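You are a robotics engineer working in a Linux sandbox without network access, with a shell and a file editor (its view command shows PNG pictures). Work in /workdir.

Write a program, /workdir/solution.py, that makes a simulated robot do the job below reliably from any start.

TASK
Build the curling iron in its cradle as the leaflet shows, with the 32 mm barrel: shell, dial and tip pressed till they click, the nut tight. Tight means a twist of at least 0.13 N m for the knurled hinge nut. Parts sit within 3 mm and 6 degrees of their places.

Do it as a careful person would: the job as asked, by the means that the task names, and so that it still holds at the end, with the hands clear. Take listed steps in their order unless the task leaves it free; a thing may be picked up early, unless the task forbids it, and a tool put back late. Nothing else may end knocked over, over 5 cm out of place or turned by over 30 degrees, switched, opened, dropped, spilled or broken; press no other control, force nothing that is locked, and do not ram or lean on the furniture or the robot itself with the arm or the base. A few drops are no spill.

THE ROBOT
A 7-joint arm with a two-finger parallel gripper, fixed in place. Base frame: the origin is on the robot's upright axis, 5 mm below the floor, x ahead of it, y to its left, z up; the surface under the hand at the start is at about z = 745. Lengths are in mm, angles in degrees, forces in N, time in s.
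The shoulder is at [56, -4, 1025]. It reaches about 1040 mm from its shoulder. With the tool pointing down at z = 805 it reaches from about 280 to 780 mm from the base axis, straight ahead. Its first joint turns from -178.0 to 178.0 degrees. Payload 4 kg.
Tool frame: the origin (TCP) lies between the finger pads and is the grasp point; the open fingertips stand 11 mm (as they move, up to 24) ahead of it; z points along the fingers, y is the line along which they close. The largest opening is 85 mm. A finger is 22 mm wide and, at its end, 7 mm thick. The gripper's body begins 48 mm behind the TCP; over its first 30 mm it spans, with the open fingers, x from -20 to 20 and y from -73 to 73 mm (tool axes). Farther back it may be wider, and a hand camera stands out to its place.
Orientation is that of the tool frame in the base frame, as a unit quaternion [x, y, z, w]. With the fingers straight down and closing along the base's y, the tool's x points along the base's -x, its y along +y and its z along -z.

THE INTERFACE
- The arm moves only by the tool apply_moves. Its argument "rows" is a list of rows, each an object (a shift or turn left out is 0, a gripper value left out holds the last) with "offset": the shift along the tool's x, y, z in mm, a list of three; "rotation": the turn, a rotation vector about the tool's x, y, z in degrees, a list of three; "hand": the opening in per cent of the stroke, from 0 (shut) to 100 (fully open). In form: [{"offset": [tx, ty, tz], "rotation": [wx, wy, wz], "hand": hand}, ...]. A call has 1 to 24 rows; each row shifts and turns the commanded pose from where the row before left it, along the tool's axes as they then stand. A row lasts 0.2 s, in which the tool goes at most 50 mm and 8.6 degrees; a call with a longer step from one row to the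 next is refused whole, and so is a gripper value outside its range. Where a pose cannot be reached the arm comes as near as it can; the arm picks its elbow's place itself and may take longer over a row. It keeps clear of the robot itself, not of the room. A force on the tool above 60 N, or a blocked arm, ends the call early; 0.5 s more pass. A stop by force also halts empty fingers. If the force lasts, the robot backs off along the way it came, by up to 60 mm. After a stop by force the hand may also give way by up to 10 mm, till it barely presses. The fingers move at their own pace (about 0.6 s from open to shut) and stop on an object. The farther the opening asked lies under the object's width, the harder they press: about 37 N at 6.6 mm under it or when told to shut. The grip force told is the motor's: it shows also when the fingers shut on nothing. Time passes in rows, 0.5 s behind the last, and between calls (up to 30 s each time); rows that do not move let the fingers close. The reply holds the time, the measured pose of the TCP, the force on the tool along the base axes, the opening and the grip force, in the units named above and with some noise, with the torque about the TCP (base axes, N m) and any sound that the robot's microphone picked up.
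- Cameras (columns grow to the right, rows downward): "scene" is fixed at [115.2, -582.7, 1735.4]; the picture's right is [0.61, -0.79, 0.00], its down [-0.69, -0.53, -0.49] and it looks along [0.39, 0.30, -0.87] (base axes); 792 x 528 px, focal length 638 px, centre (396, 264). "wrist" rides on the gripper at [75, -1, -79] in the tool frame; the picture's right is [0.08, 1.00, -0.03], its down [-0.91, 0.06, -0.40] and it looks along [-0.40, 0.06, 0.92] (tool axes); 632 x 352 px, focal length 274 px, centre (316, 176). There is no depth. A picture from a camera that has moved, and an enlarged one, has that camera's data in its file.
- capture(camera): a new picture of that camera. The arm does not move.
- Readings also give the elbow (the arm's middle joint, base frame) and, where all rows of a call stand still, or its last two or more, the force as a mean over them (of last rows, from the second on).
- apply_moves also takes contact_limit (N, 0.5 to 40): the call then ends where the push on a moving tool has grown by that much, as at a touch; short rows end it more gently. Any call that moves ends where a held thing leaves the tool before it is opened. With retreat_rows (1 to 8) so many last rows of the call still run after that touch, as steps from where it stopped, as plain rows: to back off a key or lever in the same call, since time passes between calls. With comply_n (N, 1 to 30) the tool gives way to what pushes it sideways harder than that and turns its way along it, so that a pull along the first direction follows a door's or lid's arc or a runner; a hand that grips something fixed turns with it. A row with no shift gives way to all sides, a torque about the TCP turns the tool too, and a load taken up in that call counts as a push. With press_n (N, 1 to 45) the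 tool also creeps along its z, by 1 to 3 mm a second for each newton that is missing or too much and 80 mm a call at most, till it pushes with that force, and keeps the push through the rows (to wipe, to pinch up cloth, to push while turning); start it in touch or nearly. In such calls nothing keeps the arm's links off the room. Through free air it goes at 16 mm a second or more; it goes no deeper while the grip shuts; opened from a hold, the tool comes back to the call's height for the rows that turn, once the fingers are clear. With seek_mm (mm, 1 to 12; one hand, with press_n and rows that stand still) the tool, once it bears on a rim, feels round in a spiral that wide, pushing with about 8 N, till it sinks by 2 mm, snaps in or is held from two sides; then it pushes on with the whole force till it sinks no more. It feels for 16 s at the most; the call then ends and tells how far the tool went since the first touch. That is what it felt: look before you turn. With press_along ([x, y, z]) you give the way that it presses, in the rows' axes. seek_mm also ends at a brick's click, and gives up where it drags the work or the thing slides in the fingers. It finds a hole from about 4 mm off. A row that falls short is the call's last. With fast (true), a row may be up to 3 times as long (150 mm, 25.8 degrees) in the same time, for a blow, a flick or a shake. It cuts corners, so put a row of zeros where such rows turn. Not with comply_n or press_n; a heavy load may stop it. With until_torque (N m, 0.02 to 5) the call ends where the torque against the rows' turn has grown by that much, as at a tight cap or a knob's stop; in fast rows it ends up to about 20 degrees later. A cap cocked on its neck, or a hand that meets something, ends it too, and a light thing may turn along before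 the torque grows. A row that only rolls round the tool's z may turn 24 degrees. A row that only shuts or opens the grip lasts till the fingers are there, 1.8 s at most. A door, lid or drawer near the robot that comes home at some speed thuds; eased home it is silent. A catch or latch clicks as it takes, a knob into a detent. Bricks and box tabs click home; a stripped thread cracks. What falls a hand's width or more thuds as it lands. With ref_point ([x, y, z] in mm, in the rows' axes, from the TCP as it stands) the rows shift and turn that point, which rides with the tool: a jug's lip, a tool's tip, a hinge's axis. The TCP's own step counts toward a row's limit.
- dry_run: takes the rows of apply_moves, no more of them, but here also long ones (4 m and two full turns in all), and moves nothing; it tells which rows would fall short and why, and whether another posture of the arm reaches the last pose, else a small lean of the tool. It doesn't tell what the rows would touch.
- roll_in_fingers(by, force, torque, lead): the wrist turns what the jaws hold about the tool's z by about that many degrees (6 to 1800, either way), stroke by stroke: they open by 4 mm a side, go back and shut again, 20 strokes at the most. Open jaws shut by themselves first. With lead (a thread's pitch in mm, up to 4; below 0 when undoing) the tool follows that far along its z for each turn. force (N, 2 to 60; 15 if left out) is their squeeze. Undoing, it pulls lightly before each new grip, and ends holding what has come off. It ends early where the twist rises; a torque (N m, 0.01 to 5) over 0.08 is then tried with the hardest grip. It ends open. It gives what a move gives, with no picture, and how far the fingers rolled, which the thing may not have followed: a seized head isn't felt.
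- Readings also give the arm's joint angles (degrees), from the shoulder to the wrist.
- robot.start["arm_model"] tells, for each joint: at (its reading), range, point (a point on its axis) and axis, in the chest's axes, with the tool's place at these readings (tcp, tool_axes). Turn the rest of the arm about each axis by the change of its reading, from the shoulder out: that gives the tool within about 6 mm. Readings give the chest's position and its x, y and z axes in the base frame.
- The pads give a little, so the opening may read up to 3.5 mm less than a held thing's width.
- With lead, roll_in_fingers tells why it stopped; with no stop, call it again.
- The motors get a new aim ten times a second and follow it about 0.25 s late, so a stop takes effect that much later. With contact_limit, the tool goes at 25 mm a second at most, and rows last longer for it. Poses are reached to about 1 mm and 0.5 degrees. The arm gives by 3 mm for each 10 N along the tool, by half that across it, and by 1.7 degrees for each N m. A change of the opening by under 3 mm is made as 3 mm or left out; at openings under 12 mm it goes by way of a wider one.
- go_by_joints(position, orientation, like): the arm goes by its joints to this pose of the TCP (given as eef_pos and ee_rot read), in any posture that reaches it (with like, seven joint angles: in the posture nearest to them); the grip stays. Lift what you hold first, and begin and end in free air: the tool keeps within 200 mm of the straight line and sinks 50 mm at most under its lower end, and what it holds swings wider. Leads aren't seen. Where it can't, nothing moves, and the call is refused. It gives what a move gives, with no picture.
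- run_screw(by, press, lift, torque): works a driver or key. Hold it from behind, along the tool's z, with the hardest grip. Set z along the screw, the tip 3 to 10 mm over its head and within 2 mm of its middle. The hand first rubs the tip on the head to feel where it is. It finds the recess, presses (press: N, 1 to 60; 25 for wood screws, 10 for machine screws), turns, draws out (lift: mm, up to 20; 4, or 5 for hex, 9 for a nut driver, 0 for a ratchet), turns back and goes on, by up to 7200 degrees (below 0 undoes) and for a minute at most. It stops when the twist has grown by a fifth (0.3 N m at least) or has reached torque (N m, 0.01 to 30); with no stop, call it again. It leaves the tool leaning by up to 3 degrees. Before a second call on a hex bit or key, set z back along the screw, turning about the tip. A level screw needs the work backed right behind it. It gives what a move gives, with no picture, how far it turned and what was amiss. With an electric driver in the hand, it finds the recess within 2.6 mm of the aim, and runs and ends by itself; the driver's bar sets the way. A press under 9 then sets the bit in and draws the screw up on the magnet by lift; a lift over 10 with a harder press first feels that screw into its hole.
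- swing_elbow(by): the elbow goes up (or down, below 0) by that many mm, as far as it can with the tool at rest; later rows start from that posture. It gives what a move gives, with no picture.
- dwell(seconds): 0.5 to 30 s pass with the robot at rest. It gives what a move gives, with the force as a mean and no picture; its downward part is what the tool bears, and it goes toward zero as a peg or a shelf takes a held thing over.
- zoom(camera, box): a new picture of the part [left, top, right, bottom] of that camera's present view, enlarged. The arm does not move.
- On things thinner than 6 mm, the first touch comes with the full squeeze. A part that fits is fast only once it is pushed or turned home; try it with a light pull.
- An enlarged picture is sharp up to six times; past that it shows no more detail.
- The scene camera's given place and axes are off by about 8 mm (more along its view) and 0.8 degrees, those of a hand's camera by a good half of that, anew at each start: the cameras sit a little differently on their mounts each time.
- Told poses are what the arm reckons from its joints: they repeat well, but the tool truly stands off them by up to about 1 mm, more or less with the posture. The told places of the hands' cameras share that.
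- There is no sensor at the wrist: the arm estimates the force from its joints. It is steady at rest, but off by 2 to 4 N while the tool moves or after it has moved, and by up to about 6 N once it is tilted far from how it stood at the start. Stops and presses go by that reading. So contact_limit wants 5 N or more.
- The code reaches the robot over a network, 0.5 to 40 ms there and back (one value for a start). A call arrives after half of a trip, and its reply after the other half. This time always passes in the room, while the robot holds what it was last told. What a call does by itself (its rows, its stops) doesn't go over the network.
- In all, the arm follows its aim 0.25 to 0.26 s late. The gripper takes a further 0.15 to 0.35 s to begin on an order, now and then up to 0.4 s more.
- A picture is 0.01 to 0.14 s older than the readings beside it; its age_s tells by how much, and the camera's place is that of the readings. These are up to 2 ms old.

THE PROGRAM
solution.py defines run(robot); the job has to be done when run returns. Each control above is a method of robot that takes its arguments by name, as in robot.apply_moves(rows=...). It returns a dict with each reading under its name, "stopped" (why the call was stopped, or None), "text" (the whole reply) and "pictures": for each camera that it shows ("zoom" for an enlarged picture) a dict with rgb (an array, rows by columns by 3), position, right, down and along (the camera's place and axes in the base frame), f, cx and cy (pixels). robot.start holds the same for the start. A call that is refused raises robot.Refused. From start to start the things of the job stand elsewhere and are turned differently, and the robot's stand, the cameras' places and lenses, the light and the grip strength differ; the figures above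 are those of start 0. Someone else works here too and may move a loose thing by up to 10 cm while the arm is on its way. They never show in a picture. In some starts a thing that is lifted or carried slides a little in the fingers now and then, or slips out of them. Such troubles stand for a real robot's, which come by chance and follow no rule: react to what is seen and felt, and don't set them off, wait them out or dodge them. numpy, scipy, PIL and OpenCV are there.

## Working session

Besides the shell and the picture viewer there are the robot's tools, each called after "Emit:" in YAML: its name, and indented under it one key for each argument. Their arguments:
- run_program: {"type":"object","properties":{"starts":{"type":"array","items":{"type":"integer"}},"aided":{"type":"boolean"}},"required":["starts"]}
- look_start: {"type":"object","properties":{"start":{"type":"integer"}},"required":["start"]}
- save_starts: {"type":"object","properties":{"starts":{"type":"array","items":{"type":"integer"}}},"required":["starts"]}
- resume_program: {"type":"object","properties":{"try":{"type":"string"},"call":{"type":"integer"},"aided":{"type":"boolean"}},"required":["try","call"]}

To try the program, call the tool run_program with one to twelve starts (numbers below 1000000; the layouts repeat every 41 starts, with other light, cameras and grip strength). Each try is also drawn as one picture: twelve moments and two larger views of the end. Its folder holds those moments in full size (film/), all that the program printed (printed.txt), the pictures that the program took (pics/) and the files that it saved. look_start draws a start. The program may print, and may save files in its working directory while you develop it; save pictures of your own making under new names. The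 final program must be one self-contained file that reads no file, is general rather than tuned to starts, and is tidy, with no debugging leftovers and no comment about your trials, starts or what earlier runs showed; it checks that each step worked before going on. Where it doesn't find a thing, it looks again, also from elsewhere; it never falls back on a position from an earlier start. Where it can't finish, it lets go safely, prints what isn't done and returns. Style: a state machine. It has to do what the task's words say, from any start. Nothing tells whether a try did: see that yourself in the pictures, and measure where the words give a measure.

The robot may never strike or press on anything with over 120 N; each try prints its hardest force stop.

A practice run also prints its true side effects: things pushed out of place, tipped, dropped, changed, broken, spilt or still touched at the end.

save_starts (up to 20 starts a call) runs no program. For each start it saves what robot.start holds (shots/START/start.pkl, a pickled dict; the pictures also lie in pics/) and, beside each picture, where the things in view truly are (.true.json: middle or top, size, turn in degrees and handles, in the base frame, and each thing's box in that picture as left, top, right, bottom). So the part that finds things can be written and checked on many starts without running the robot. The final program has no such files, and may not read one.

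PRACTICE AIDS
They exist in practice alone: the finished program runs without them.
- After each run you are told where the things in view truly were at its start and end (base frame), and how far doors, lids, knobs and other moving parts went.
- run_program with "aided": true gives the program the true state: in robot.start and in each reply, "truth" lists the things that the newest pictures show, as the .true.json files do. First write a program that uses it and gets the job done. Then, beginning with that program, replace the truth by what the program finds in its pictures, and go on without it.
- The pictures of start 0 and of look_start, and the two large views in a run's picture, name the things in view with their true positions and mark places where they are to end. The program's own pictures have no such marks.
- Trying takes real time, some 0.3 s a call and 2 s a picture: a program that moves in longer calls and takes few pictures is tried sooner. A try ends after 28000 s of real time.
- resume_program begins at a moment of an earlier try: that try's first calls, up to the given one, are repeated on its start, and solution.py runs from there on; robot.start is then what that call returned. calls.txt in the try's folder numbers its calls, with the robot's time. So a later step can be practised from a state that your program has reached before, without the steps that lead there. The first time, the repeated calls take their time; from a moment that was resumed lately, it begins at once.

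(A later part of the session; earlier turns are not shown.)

Emit:
run_program:
  starts: [489,490,491,492,493,494,495,496,497,498,499,500]

```text
start 489: the program ran to its end; ended at 1004 s after 717 calls; force stops 0; side effects: none; picture: runs/114_start489/film.png
truly, at the start (base frame, mm): lower handle shell middle [270.0, -718.0, 755.0], turned 130.0 degrees; medium barrel middle [707.0, -180.0, 747.0], turned 31.0 degrees; control board middle [131.0, -566.0, 748.0], turned 85.0 degrees; cord swivel middle [51.0, -523.0, 739.0], turned 37.0 degrees; power button middle [562.0, -305.0, 740.0], turned 71.0 degrees; iron clamp middle [263.0, -376.0, 744.0], turned -138.0 degrees; upper handle shell middle [0.0, -701.0, 739.0], turned -89.0 degrees; heat dial middle [325.0, -660.0, 737.0], turned -103.0 degrees; knurled hinge nut middle [503.0, -148.0, 737.0], turned -26.0 degrees; cool tip middle [616.0, -40.0, 746.0], turned 175.0 degrees
truly, at the end (base frame, mm): lower handle shell middle [395.0, -513.0, 772.0], turned -139.0 degrees; medium barrel middle [503.0, -419.0, 765.0], turned 139.0 degrees; cord swivel middle [320.0, -579.0, 764.0], turned -139.0 degrees; iron clamp middle [434.0, -457.0, 774.0], turned -139.0 degrees; upper handle shell middle [384.0, -523.0, 773.0], turned -139.0 degrees; heat dial middle [407.0, -503.0, 789.0], turned -138.0 degrees; knurled hinge nut middle [461.0, -456.0, 793.0], turned 16.0 degrees; cool tip middle [578.0, -353.0, 764.0], turned 118.0 degrees
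The curling iron is built.

start 490: the program ran to its end; ended at 1075 s after 760 calls; force stops 0; side effects: none; picture: runs/114_start490/film.png
truly, at the start (base frame, mm): lower handle shell middle [485.0, -585.0, 761.0], turned 54.0 degrees; medium barrel middle [627.0, -239.0, 753.0], turned 50.0 degrees; control board middle [267.0, -841.0, 755.0], turned 33.0 degrees; cord swivel middle [150.0, -499.0, 746.0], turned -98.0 degrees; power button middle [404.0, -174.0, 746.0], turned 148.0 degrees; iron clamp middle [332.0, -384.0, 750.0], turned 40.0 degrees; upper handle shell middle [61.0, -668.0, 745.0], turned 88.0 degrees; heat dial middle [132.0, -611.0, 744.0], turned 65.0 degrees; knurled hinge nut middle [469.0, -152.0, 744.0], turned -169.0 degrees; cool tip middle [521.0, -155.0, 752.0], turned 147.0 degrees
truly, at the end (base frame, mm): lower handle shell middle [377.0, -564.0, 778.0], turned -132.0 degrees; medium barrel middle [474.0, -457.0, 771.0], turned -143.0 degrees; cord swivel middle [311.0, -637.0, 770.0], turned -132.0 degrees; power button middle [349.0, -596.0, 783.0], turned -165.0 degrees; iron clamp middle [410.0, -503.0, 780.0], turned -132.0 degrees; upper handle shell middle [368.0, -574.0, 779.0], turned -132.0 degrees; heat dial middle [389.0, -552.0, 795.0], turned -132.0 degrees; knurled hinge nut middle [436.0, -498.0, 800.0], turned -119.0 degrees; cool tip middle [540.0, -382.0, 771.0], turned 154.0 degrees
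set_down: stopped in row 10: the held thing left the tool; the commanded pose is now the measured one
The curling iron is built.

start 491: the program ran to its end; ended at 1122 s after 795 calls; force stops 0; side effects: none; picture: runs/114_start491/film.png
truly, at the start (base frame, mm): lower handle shell middle [583.0, -443.0, 767.0], turned -110.0 degrees; medium barrel middle [618.0, 234.0, 759.0], turned 75.0 degrees; control board middle [405.0, -441.0, 760.0], turned 135.0 degrees; cord swivel middle [357.0, -311.0, 751.0], turned -102.0 degrees; power button middle [383.0, 86.0, 752.0], turned 54.0 degrees; iron clamp middle [548.0, -164.0, 757.0], turned -145.0 degrees; upper handle shell middle [692.0, -426.0, 751.0], turned -67.0 degrees; heat dial middle [357.0, -93.0, 749.0], turned -144.0 degrees; knurled hinge nut middle [460.0, -295.0, 749.0], turned 17.0 degrees; cool tip middle [464.0, 364.0, 758.0], turned 162.0 degrees
truly, at the end (base frame, mm): lower handle shell middle [569.0, -147.0, 784.0], turned -101.0 degrees; medium barrel middle [595.0, -6.0, 777.0], turned 179.0 degrees; cord swivel middle [552.0, -245.0, 776.0], turned -101.0 degrees; iron clamp middle [565.0, -79.0, 786.0], turned -101.0 degrees; upper handle shell middle [567.0, -161.0, 785.0], turned -101.0 degrees; heat dial middle [573.0, -131.0, 801.0], turned -100.0 degrees; knurled hinge nut middle [585.0, -61.0, 805.0], turned 98.0 degrees; cool tip middle [613.0, 92.0, 776.0], turned 13.0 degrees
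approach: the clamp is no longer where it was
carry: the tip slid in the fingers
The curling iron is built.

start 492: the program ran to its end; ended at 1166 s after 814 calls; force stops 0; side effects: none; picture: runs/114_start492/film.png
truly, at the start (base frame, mm): lower handle shell middle [649.0, -541.0, 769.0], turned -119.0 degrees; medium barrel middle [582.0, 131.0, 761.0], turned 78.0 degrees; control board middle [418.0, -504.0, 763.0], turned -120.0 degrees; cord swivel middle [647.0, -274.0, 754.0], turned 130.0 degrees; power button middle [550.0, -446.0, 754.0], turned 54.0 degrees; iron clamp middle [392.0, -220.0, 758.0], turned -77.0 degrees; upper handle shell middle [498.0, -544.0, 753.0], turned -114.0 degrees; heat dial middle [640.0, 15.0, 752.0], turned 147.0 degrees; knurled hinge nut middle [487.0, 310.0, 752.0], turned 162.0 degrees; cool tip middle [453.0, 186.0, 760.0], turned -147.0 degrees
truly, at the end (base frame, mm): lower handle shell middle [582.0, -242.0, 786.0], turned -98.0 degrees; medium barrel middle [603.0, -100.0, 779.0], turned -99.0 degrees; cord swivel middle [569.0, -340.0, 779.0], turned -98.0 degrees; iron clamp middle [575.0, -174.0, 788.0], turned -99.0 degrees; upper handle shell middle [580.0, -256.0, 787.0], turned -98.0 degrees; heat dial middle [585.0, -226.0, 803.0], turned -98.0 degrees; knurled hinge nut middle [595.0, -155.0, 808.0], turned -115.0 degrees; cool tip middle [616.0, -1.0, 779.0], turned -41.0 degrees
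set_down: stopped in row 1: the held thing left the tool; the commanded pose is now the measured one
approach: the clamp is no longer where it was
The curling iron is built.

start 493: the program ran to its end; ended at 1040 s after 739 calls; force stops 0; side effects: none; picture: runs/114_start493/film.png
truly, at the start (base frame, mm): lower handle shell middle [555.0, -524.0, 765.0], turned 100.0 degrees; medium barrel middle [517.0, 282.0, 757.0], turned 91.0 degrees; control board middle [397.0, -456.0, 758.0], turned 124.0 degrees; cord swivel middle [324.0, -371.0, 749.0], turned -83.0 degrees; power button middle [399.0, 120.0, 750.0], turned -108.0 degrees; iron clamp middle [377.0, -111.0, 754.0], turned 107.0 degrees; upper handle shell middle [725.0, -413.0, 749.0], turned -129.0 degrees; heat dial middle [377.0, 190.0, 747.0], turned -119.0 degrees; knurled hinge nut middle [444.0, -369.0, 747.0], turned 62.0 degrees; cool tip middle [341.0, 275.0, 756.0], turned -139.0 degrees; leaflet middle [752.0, -82.0, 873.0], turned -90.0 degrees
truly, at the end (base frame, mm): lower handle shell middle [542.0, -159.0, 782.0], turned -93.0 degrees; medium barrel middle [549.0, -15.0, 775.0], turned -170.0 degrees; cord swivel middle [538.0, -258.0, 774.0], turned -92.0 degrees; iron clamp middle [528.0, -91.0, 784.0], turned -93.0 degrees; upper handle shell middle [541.0, -173.0, 783.0], turned -92.0 degrees; heat dial middle [543.0, -142.0, 799.0], turned -92.0 degrees; knurled hinge nut middle [546.0, -71.0, 803.0], turned 151.0 degrees; cool tip middle [554.0, 85.0, 774.0], turned -174.0 degrees; leaflet middle [752.0, -82.0, 873.0], turned -90.0 degrees
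The curling iron is built.

start 494: the program ran to its end; ended at 1097 s after 760 calls; force stops 0; side effects: none; picture: runs/114_start494/film.png
truly, at the start (base frame, mm): lower handle shell middle [357.0, -253.0, 763.0], turned -27.0 degrees; medium barrel middle [485.0, 352.0, 755.0], turned 91.0 degrees; control board middle [376.0, -341.0, 756.0], turned -44.0 degrees; cord swivel middle [512.0, -389.0, 747.0], turned -114.0 degrees; power button middle [462.0, 499.0, 748.0], turned -158.0 degrees; iron clamp middle [307.0, 35.0, 752.0], turned -85.0 degrees; upper handle shell middle [376.0, -559.0, 747.0], turned -157.0 degrees; heat dial middle [439.0, 143.0, 745.0], turned -97.0 degrees; knurled hinge nut middle [588.0, -192.0, 745.0], turned -18.0 degrees; cool tip middle [348.0, 448.0, 754.0], turned -143.0 degrees
truly, at the end (base frame, mm): lower handle shell middle [526.0, -84.0, 780.0], turned -93.0 degrees; medium barrel middle [533.0, 60.0, 773.0], turned -179.0 degrees; cord swivel middle [522.0, -183.0, 772.0], turned -93.0 degrees; power button middle [525.0, -127.0, 785.0], turned -92.0 degrees; iron clamp middle [513.0, -17.0, 782.0], turned -93.0 degrees; upper handle shell middle [526.0, -98.0, 781.0], turned -93.0 degrees; heat dial middle [528.0, -68.0, 797.0], turned -92.0 degrees; knurled hinge nut middle [530.0, 4.0, 801.0], turned 70.0 degrees; cool tip middle [537.0, 160.0, 772.0], turned -7.0 degrees; leaflet middle [758.0, -151.0, 871.0], turned -82.0 degrees
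approach: the button is no longer where it was
The curling iron is built.

start 495: the program ran to its end; ended at 1024 s after 730 calls; force stops 0; side effects: none; picture: runs/114_start495/film.png
truly, at the start (base frame, mm): lower handle shell middle [355.0, -708.0, 757.0], turned -11.0 degrees; medium barrel middle [636.0, -7.0, 749.0], turned 49.0 degrees; control board middle [318.0, -511.0, 750.0], turned -2.0 degrees; cord swivel middle [415.0, -104.0, 741.0], turned -51.0 degrees; power button middle [136.0, -463.0, 742.0], turned 93.0 degrees; iron clamp middle [290.0, -321.0, 746.0], turned -112.0 degrees; upper handle shell middle [463.0, -563.0, 741.0], turned -149.0 degrees; heat dial middle [274.0, -211.0, 739.0], turned -101.0 degrees; knurled hinge nut middle [235.0, -502.0, 739.0], turned -24.0 degrees; cool tip middle [577.0, 169.0, 748.0], turned 156.0 degrees
truly, at the end (base frame, mm): lower handle shell middle [457.0, -375.0, 774.0], turned -123.0 degrees; medium barrel middle [535.0, -254.0, 766.0], turned -130.0 degrees; cord swivel middle [404.0, -457.0, 766.0], turned -123.0 degrees; power button middle [434.0, -412.0, 779.0], turned 151.0 degrees; iron clamp middle [479.0, -310.0, 776.0], turned -123.0 degrees; upper handle shell middle [450.0, -386.0, 775.0], turned -123.0 degrees; heat dial middle [466.0, -362.0, 791.0], turned -123.0 degrees; knurled hinge nut middle [505.0, -301.0, 795.0], turned 32.0 degrees; cool tip middle [589.0, -170.0, 766.0], turned -174.0 degrees
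approach: the nut is no longer where it was
The curling iron is built.

start 496: the program ran to its end; ended at 1023 s after 739 calls; force stops 0; side effects: none; picture: runs/114_start496/film.png
truly, at the start (base frame, mm): lower handle shell middle [323.0, -603.0, 763.0], turned -107.0 degrees; medium barrel middle [516.0, -159.0, 755.0], turned 48.0 degrees; control board middle [190.0, -719.0, 756.0], turned 68.0 degrees; cord swivel middle [125.0, -641.0, 747.0], turned -130.0 degrees; power button middle [499.0, 23.0, 748.0], turned 180.0 degrees; iron clamp middle [164.0, -348.0, 752.0], turned 55.0 degrees; upper handle shell middle [226.0, -796.0, 747.0], turned -117.0 degrees; heat dial middle [86.0, -689.0, 746.0], turned -33.0 degrees; knurled hinge nut middle [237.0, -361.0, 746.0], turned 161.0 degrees; cool tip middle [362.0, -68.0, 754.0], turned 176.0 degrees; thin barrel middle [420.0, -111.0, 753.0], turned 40.0 degrees; thick barrel middle [600.0, -247.0, 758.0], turned 73.0 degrees
truly, at the end (base frame, mm): lower handle shell middle [293.0, -488.0, 780.0], turned -130.0 degrees; medium barrel middle [386.0, -378.0, 773.0], turned 141.0 degrees; cord swivel middle [229.0, -563.0, 772.0], turned -131.0 degrees; power button middle [265.0, -521.0, 785.0], turned -132.0 degrees; iron clamp middle [324.0, -426.0, 782.0], turned -131.0 degrees; upper handle shell middle [284.0, -499.0, 781.0], turned -131.0 degrees; heat dial middle [304.0, -476.0, 797.0], turned -130.0 degrees; knurled hinge nut middle [350.0, -421.0, 801.0], turned -149.0 degrees
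The curling iron is built.

start 497: the program ran to its end; ended at 1115 s after 792 calls; force stops 0; side effects: none; picture: runs/114_start497/film.png
truly, at the start (base frame, mm): lower handle shell middle [279.0, -845.0, 769.0], turned 38.0 degrees; medium barrel middle [534.0, -82.0, 762.0], turned 61.0 degrees; control board middle [110.0, -596.0, 763.0], turned -124.0 degrees; cord swivel middle [-12.0, -763.0, 754.0], turned 26.0 degrees; power button middle [383.0, -101.0, 754.0], turned -63.0 degrees; iron clamp middle [237.0, -378.0, 758.0], turned 76.0 degrees; upper handle shell middle [176.0, -684.0, 753.0], turned -165.0 degrees; heat dial middle [21.0, -549.0, 752.0], turned -152.0 degrees; knurled hinge nut middle [370.0, -194.0, 752.0], turned -9.0 degrees; cool tip middle [351.0, -5.0, 760.0], turned 169.0 degrees
truly, at the end (base frame, mm): lower handle shell middle [348.0, -457.0, 786.0], turned -122.0 degrees; medium barrel middle [424.0, -335.0, 779.0], turned 180.0 degrees; cord swivel middle [297.0, -541.0, 779.0], turned -122.0 degrees; power button middle [326.0, -495.0, 791.0], turned -4.0 degrees; iron clamp middle [369.0, -391.0, 788.0], turned -122.0 degrees; upper handle shell middle [341.0, -469.0, 788.0], turned -122.0 degrees; heat dial middle [357.0, -443.0, 803.0], turned -121.0 degrees; knurled hinge nut middle [395.0, -382.0, 808.0], turned 52.0 degrees; cool tip middle [477.0, -250.0, 779.0], turned 6.0 degrees
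carry: the upper shell slid in the fingers
approach: the clamp is no longer where it was
The curling iron is built.

start 498: the program ran to its end; ended at 1180 s after 840 calls; force stops 0; side effects: none; picture: runs/114_start498/film.png
truly, at the start (base frame, mm): lower handle shell middle [533.0, -698.0, 764.0], turned 114.0 degrees; medium barrel middle [534.0, 119.0, 756.0], turned 85.0 degrees; control board middle [281.0, -638.0, 757.0], turned -119.0 degrees; cord swivel middle [368.0, -529.0, 748.0], turned 135.0 degrees; power button middle [462.0, -595.0, 749.0], turned -21.0 degrees; iron clamp middle [295.0, -104.0, 753.0], turned -83.0 degrees; upper handle shell middle [271.0, -378.0, 748.0], turned 70.0 degrees; heat dial middle [357.0, 84.0, 747.0], turned 56.0 degrees; knurled hinge nut middle [368.0, 286.0, 747.0], turned 33.0 degrees; cool tip middle [446.0, 271.0, 755.0], turned 167.0 degrees; thin barrel middle [439.0, 68.0, 754.0], turned 103.0 degrees; thick barrel middle [621.0, 38.0, 759.0], turned 46.0 degrees
truly, at the end (base frame, mm): lower handle shell middle [458.0, -296.0, 781.0], turned -105.0 degrees; medium barrel middle [495.0, -157.0, 774.0], turned -116.0 degrees; cord swivel middle [433.0, -392.0, 773.0], turned -105.0 degrees; power button middle [448.0, -339.0, 786.0], turned 60.0 degrees; iron clamp middle [459.0, -228.0, 783.0], turned -105.0 degrees; upper handle shell middle [454.0, -310.0, 782.0], turned -105.0 degrees; heat dial middle [462.0, -281.0, 798.0], turned -105.0 degrees; knurled hinge nut middle [480.0, -211.0, 802.0], turned 107.0 degrees; cool tip middle [520.0, -61.0, 774.0], turned -179.0 degrees; leaflet middle [646.0, -366.0, 872.0], turned -118.0 degrees
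approach: the lower shell is no longer where it was
carry: the nut slid in the fingers
The curling iron is built.

start 499: the program ran to its end; ended at 981 s after 698 calls; force stops 0; side effects: none; picture: runs/114_start499/film.png
truly, at the start (base frame, mm): lower handle shell middle [498.0, -455.0, 756.0], turned -116.0 degrees; medium barrel middle [534.0, -136.0, 748.0], turned 66.0 degrees; control board middle [49.0, -570.0, 750.0], turned -164.0 degrees; cord swivel middle [55.0, -672.0, 741.0], turned 9.0 degrees; power button middle [110.0, -628.0, 741.0], turned -98.0 degrees; iron clamp middle [219.0, -394.0, 745.0], turned 96.0 degrees; upper handle shell middle [303.0, -738.0, 740.0], turned -109.0 degrees; heat dial middle [334.0, -176.0, 739.0], turned -16.0 degrees; knurled hinge nut middle [349.0, -77.0, 739.0], turned -116.0 degrees; cool tip middle [434.0, 11.0, 747.0], turned -173.0 degrees
truly, at the end (base frame, mm): lower handle shell middle [351.0, -475.0, 773.0], turned -125.0 degrees; medium barrel middle [433.0, -357.0, 766.0], turned 145.0 degrees; cord swivel middle [295.0, -557.0, 765.0], turned -125.0 degrees; power button middle [327.0, -512.0, 778.0], turned -43.0 degrees; iron clamp middle [375.0, -411.0, 775.0], turned -125.0 degrees; upper handle shell middle [343.0, -487.0, 775.0], turned -125.0 degrees; heat dial middle [360.0, -463.0, 790.0], turned -125.0 degrees; knurled hinge nut middle [401.0, -403.0, 795.0], turned -59.0 degrees; cool tip middle [490.0, -276.0, 766.0], turned -41.0 degrees
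The curling iron is built.

start 500: the program ran to its end; ended at 1023 s after 721 calls; force stops 0; side effects: none; picture: runs/114_start500/film.png
truly, at the start (base frame, mm): lower handle shell middle [291.0, -833.0, 765.0], turned 175.0 degrees; medium barrel middle [652.0, -142.0, 757.0], turned 47.0 degrees; control board middle [148.0, -510.0, 758.0], turned -142.0 degrees; cord swivel middle [116.0, -711.0, 749.0], turned -92.0 degrees; power button middle [409.0, -134.0, 750.0], turned -87.0 degrees; iron clamp middle [300.0, -317.0, 754.0], turned 49.0 degrees; upper handle shell middle [387.0, -647.0, 749.0], turned -131.0 degrees; heat dial middle [469.0, -40.0, 747.0], turned 109.0 degrees; knurled hinge nut middle [94.0, -630.0, 747.0], turned 97.0 degrees; cool tip middle [717.0, 22.0, 756.0], turned 149.0 degrees
truly, at the end (base frame, mm): lower handle shell middle [428.0, -465.0, 782.0], turned -128.0 degrees; medium barrel middle [517.0, -352.0, 775.0], turned -150.0 degrees; cord swivel middle [367.0, -544.0, 774.0], turned -128.0 degrees; iron clamp middle [456.0, -403.0, 784.0], turned -128.0 degrees; upper handle shell middle [419.0, -476.0, 783.0], turned -128.0 degrees; heat dial middle [439.0, -453.0, 799.0], turned -128.0 degrees; knurled hinge nut middle [482.0, -396.0, 803.0], turned 150.0 degrees; cool tip middle [578.0, -274.0, 775.0], turned -61.0 degrees
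The curling iron is built.
```

```bash
cd /workdir && cmp solution.py tmp/final_114.py && echo same && wc solution.py && ls -d runs/114* && cat tmp/q78.py && cat tmp/q82.py | head -60 && cat tmp/q83.py | head -60
```

```text
same
  2105  13353 103258 solution.py
runs/114_start489
runs/114_start490
runs/114_start491
runs/114_start492
runs/114_start493
runs/114_start494
runs/114_start495
runs/114_start496
runs/114_start497
runs/114_start498
runs/114_start499
runs/114_start500
exec(open('/workdir/tmp/d.py').read())
# the last close-up of the tip in each try of a run
ims=[]
for d in sorted(glob.glob('runs/'+sys.argv[1])):
    f=sorted(glob.glob(d+'/pics/*.png'),key=lambda s:int(os.path.basename(s).split('_')[0]))
    w=[x for x in f if 'wrist' in x]
    ims.append(label(bright(cv2.imread(w[int(sys.argv[2])])[...,::-1]),os.path.basename(d)))
mont(ims,'/workdir/tmp/a.png',3,gain=False)
import numpy as np
# true end places (from the run's reply) in the lower shell's frame, against the median over the tries
D={
423:dict(L=(544,-103,785,-86),B=(533,41,778),S=(552,-200,777),C=(523,-38,787),U=(545,-117,786),D=(544,-86,802),N=(538,-15,806),T=(526,140,778)),
424:dict(L=(507,-147,780,-97),B=(524,-4,773),S=(496,-245,772),P=(503,-191,785),C=(498,-79,782),U=(506,-161,781),D=(510,-131,797),N=(517,-59,801),T=(535,95,772)),
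425:dict(L=(503,-362,781,-125),B=(585,-244,774),S=(447,-444,774),P=(479,-399,786),C=(527,-298,783),U=(495,-374,783),D=(513,-349,798),N=(553,-290,803),T=(641,-161,774)),
426:dict(L=(505,-342,788,-121),B=(579,-218,781),S=(455,-428,780),P=(484,-380,793),C=(525,-276,790),U=(498,-354,789),D=(514,-329,805),N=(550,-267,809),T=(629,-132,781)),
427:dict(L=(518,-267,777,-103),B=(551,-127,770),S=(495,-363,768),P=(509,-310,781),C=(517,-199,779),U=(515,-281,778),D=(522,-251,794),N=(538,-182,798),T=(574,-30,769)),
428:dict(L=(455,-386,782,-126),B=(540,-270,775),S=(398,-466,775),P=(430,-423,787),C=(481,-323,784),U=(447,-398,784),T=(599,-190,775)),
429:dict(L=(301,-440,778,-128),B=(390,-328,771),S=(239,-518,770),P=(274,-475,783),C=(328,-378,780),U=(292,-451,779),D=(311,-428,795),N=(355,-371,799)),
430:dict(L=(483,-344,784,-122),B=(559,-222,777),S=(432,-428,776),P=(461,-382,789),C=(504,-279,786),U=(476,-356,785),D=(492,-331,801),N=(530,-270,805)),
431:dict(L=(427,-386,785,-126),B=(512,-271,778),S=(369,-466,777),C=(452,-323,787),U=(418,-398,786),D=(437,-373,802),N=(479,-316,806),T=(571,-190,778)),
432:dict(L=(353,-471,776,-130),B=(447,-361,769),S=(289,-546,768),P=(325,-504,781),C=(384,-409,778),U=(344,-481,778),D=(364,-458,793)),
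433:dict(L=(398,-361,781,-122),B=(474,-239,774),S=(346,-445,774),P=(376,-399,786),C=(420,-296,783),U=(391,-373,783),D=(407,-348,798),N=(445,-287,803),T=(527,-154,774)),
434:dict(L=(384,-479,787,-136),B=(489,-381,780),S=(312,-548,779),C=(421,-422,789),U=(374,-489,788),D=(396,-468,804),N=(448,-419,808),T=(561,-312,779))}
R={}
for s,d in D.items():
    a=np.radians(d['L'][3]); M=np.array([[np.cos(a),np.sin(a),0],[-np.sin(a),np.cos(a),0],[0,0,1]])
    for k,v in d.items():
        if k!='L': R.setdefault(k,{})[s]=M@(np.array(v)-d['L'][:3])
for k,r in R.items():
    A=np.array(list(r.values())); m=np.median(A,0)
    print(k,len(A),m.round(1),'worst',np.linalg.norm(A-m,axis=1).max().round(1))
exec(open('/workdir/tmp/d.py').read())
src=open('/workdir/tmp/q82.py').read(); exec(src[src.index('D={'):src.index('R={}')])
P=dict(L=LOWER,B=BARREL,S=SWIVEL,P=BUTTON,C=CLAMP,U=UPPER,D=DIAL,N=NUT,T=TIP)
def seat(p): return np.zeros(3) if p is CRADLE else seat(p.host)+p.seat
nom={k:seat(p)+(p.shape.hull.min(0)+p.shape.hull.max(0))/2 for k,p in P.items()}
for s,d in D.items():
    ks=[k for k in 'LSUDNP' if k in d]
    def T(v): return flat(*v[:3],v[3])
    def res(v): return np.r_[np.ravel([apply(T(v),nom[k])-d[k][:3] for k in ks])/.4,(v[3]-d['L'][3])/.3]
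    v=least_squares(res,[*d['L'][:3],d['L'][3]]).x
    print(s,'%.1f'%v[3],' '.join('%s %.1f'%(k,norm(apply(T(v),nom[k])-d[k][:3])) for k in d))
```

```bash
cd /workdir && ls runs/114_start492 && cat runs/114_start492/printed.txt && grep -n -i -E "open\(|pickle|truth|imwrite|\.save|debug|start [0-9]|trial|run [0-9]" solution.py | head -20
```

```text
calls.txt
film
film.png
pics
printed.txt
solution.py
set_down: stopped in row 1: the held thing left the tool; the commanded pose is now the measured one
approach: the clamp is no longer where it was
The curling iron is built.
1112:    def open(self, gap):
1116:        self.open(0)
1731:        arm.open(85)
1809:        arm.open(self.grasp.opening)
1839:            arm.open(grasp.opening)
1869:            arm.open(self.grasp.opening)
1881:        arm.open(self.grasp.opening)
1982:            arm.open(self.grasp.opening)
1991:        arm.open(self.grasp.width + 8)
2031:                arm.open(width + 10)
2038:                    arm.open(width + 10)
```

View /workdir/runs/114_start492/film.png

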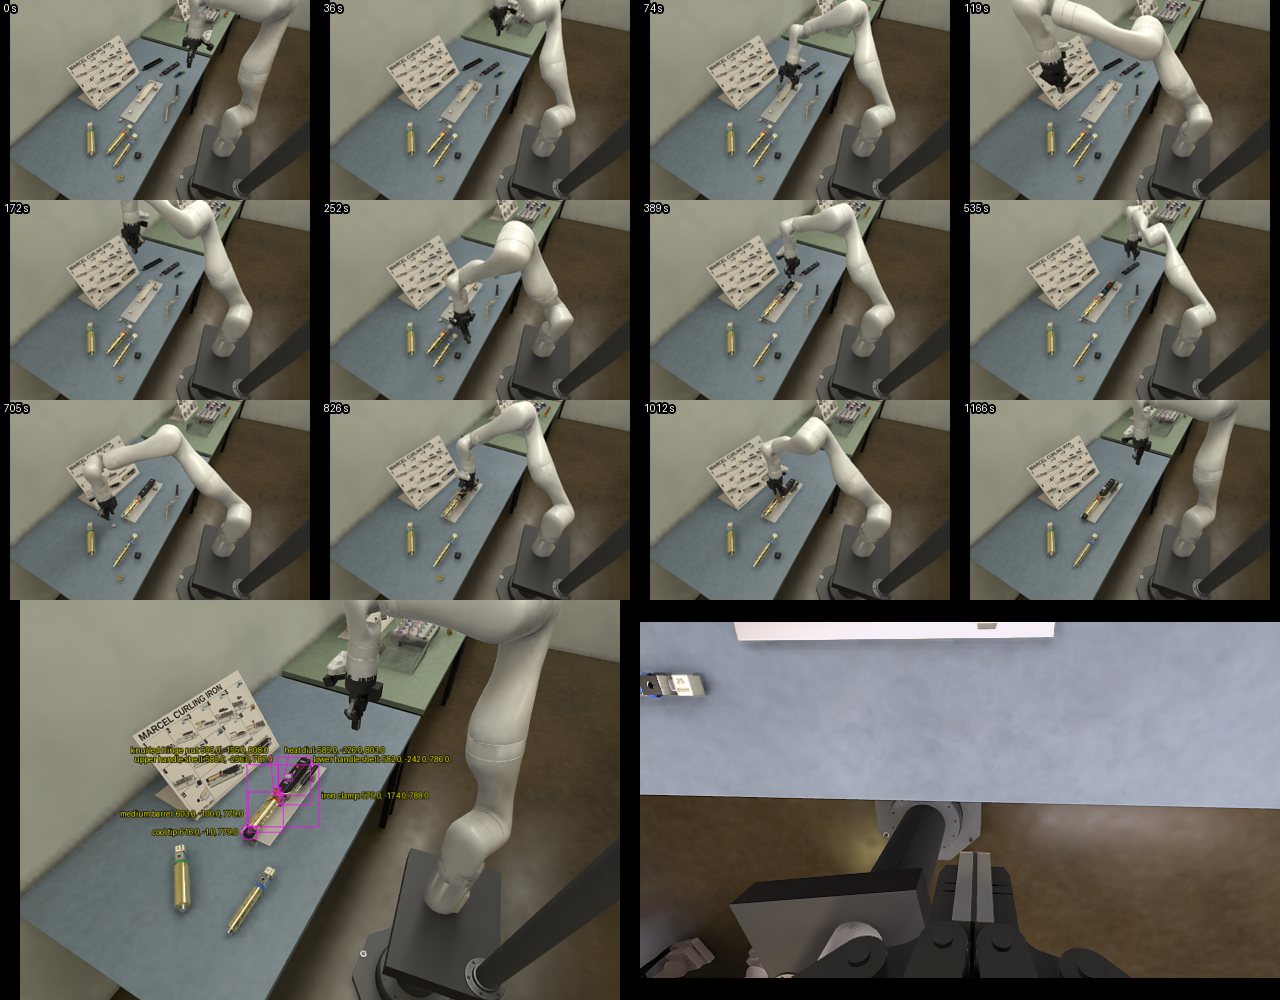

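```bash
cd /workdir && python3 tmp/q78.py '114*' -3; for d in runs/114*; do echo "== $d"; cat $d/printed.txt; done; ls runs/114_start492/film
```

```text
== runs/114_start489
The curling iron is built.
== runs/114_start490
set_down: stopped in row 10: the held thing left the tool; the commanded pose is now the measured one
The curling iron is built.
== runs/114_start491
approach: the clamp is no longer where it was
carry: the tip slid in the fingers
The curling iron is built.
== runs/114_start492
set_down: stopped in row 1: the held thing left the tool; the commanded pose is now the measured one
approach: the clamp is no longer where it was
The curling iron is built.
== runs/114_start493
The curling iron is built.
== runs/114_start494
approach: the button is no longer where it was
The curling iron is built.
== runs/114_start495
approach: the nut is no longer where it was
The curling iron is built.
== runs/114_start496
The curling iron is built.
== runs/114_start497
carry: the upper shell slid in the fingers
approach: the clamp is no longer where it was
The curling iron is built.
== runs/114_start498
approach: the lower shell is no longer where it was
carry: the nut slid in the fingers
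The curling iron is built.
== runs/114_start499
The curling iron is built.
== runs/114_start500
The curling iron is built.
00_0s.png
01_36s.png
02_74s.png
03_119s.png
04_172s.png
05_252s.png
06_389s.png
07_535s.png
08_705s.png
09_826s.png
10_1012s.png
11_1166s.png
```

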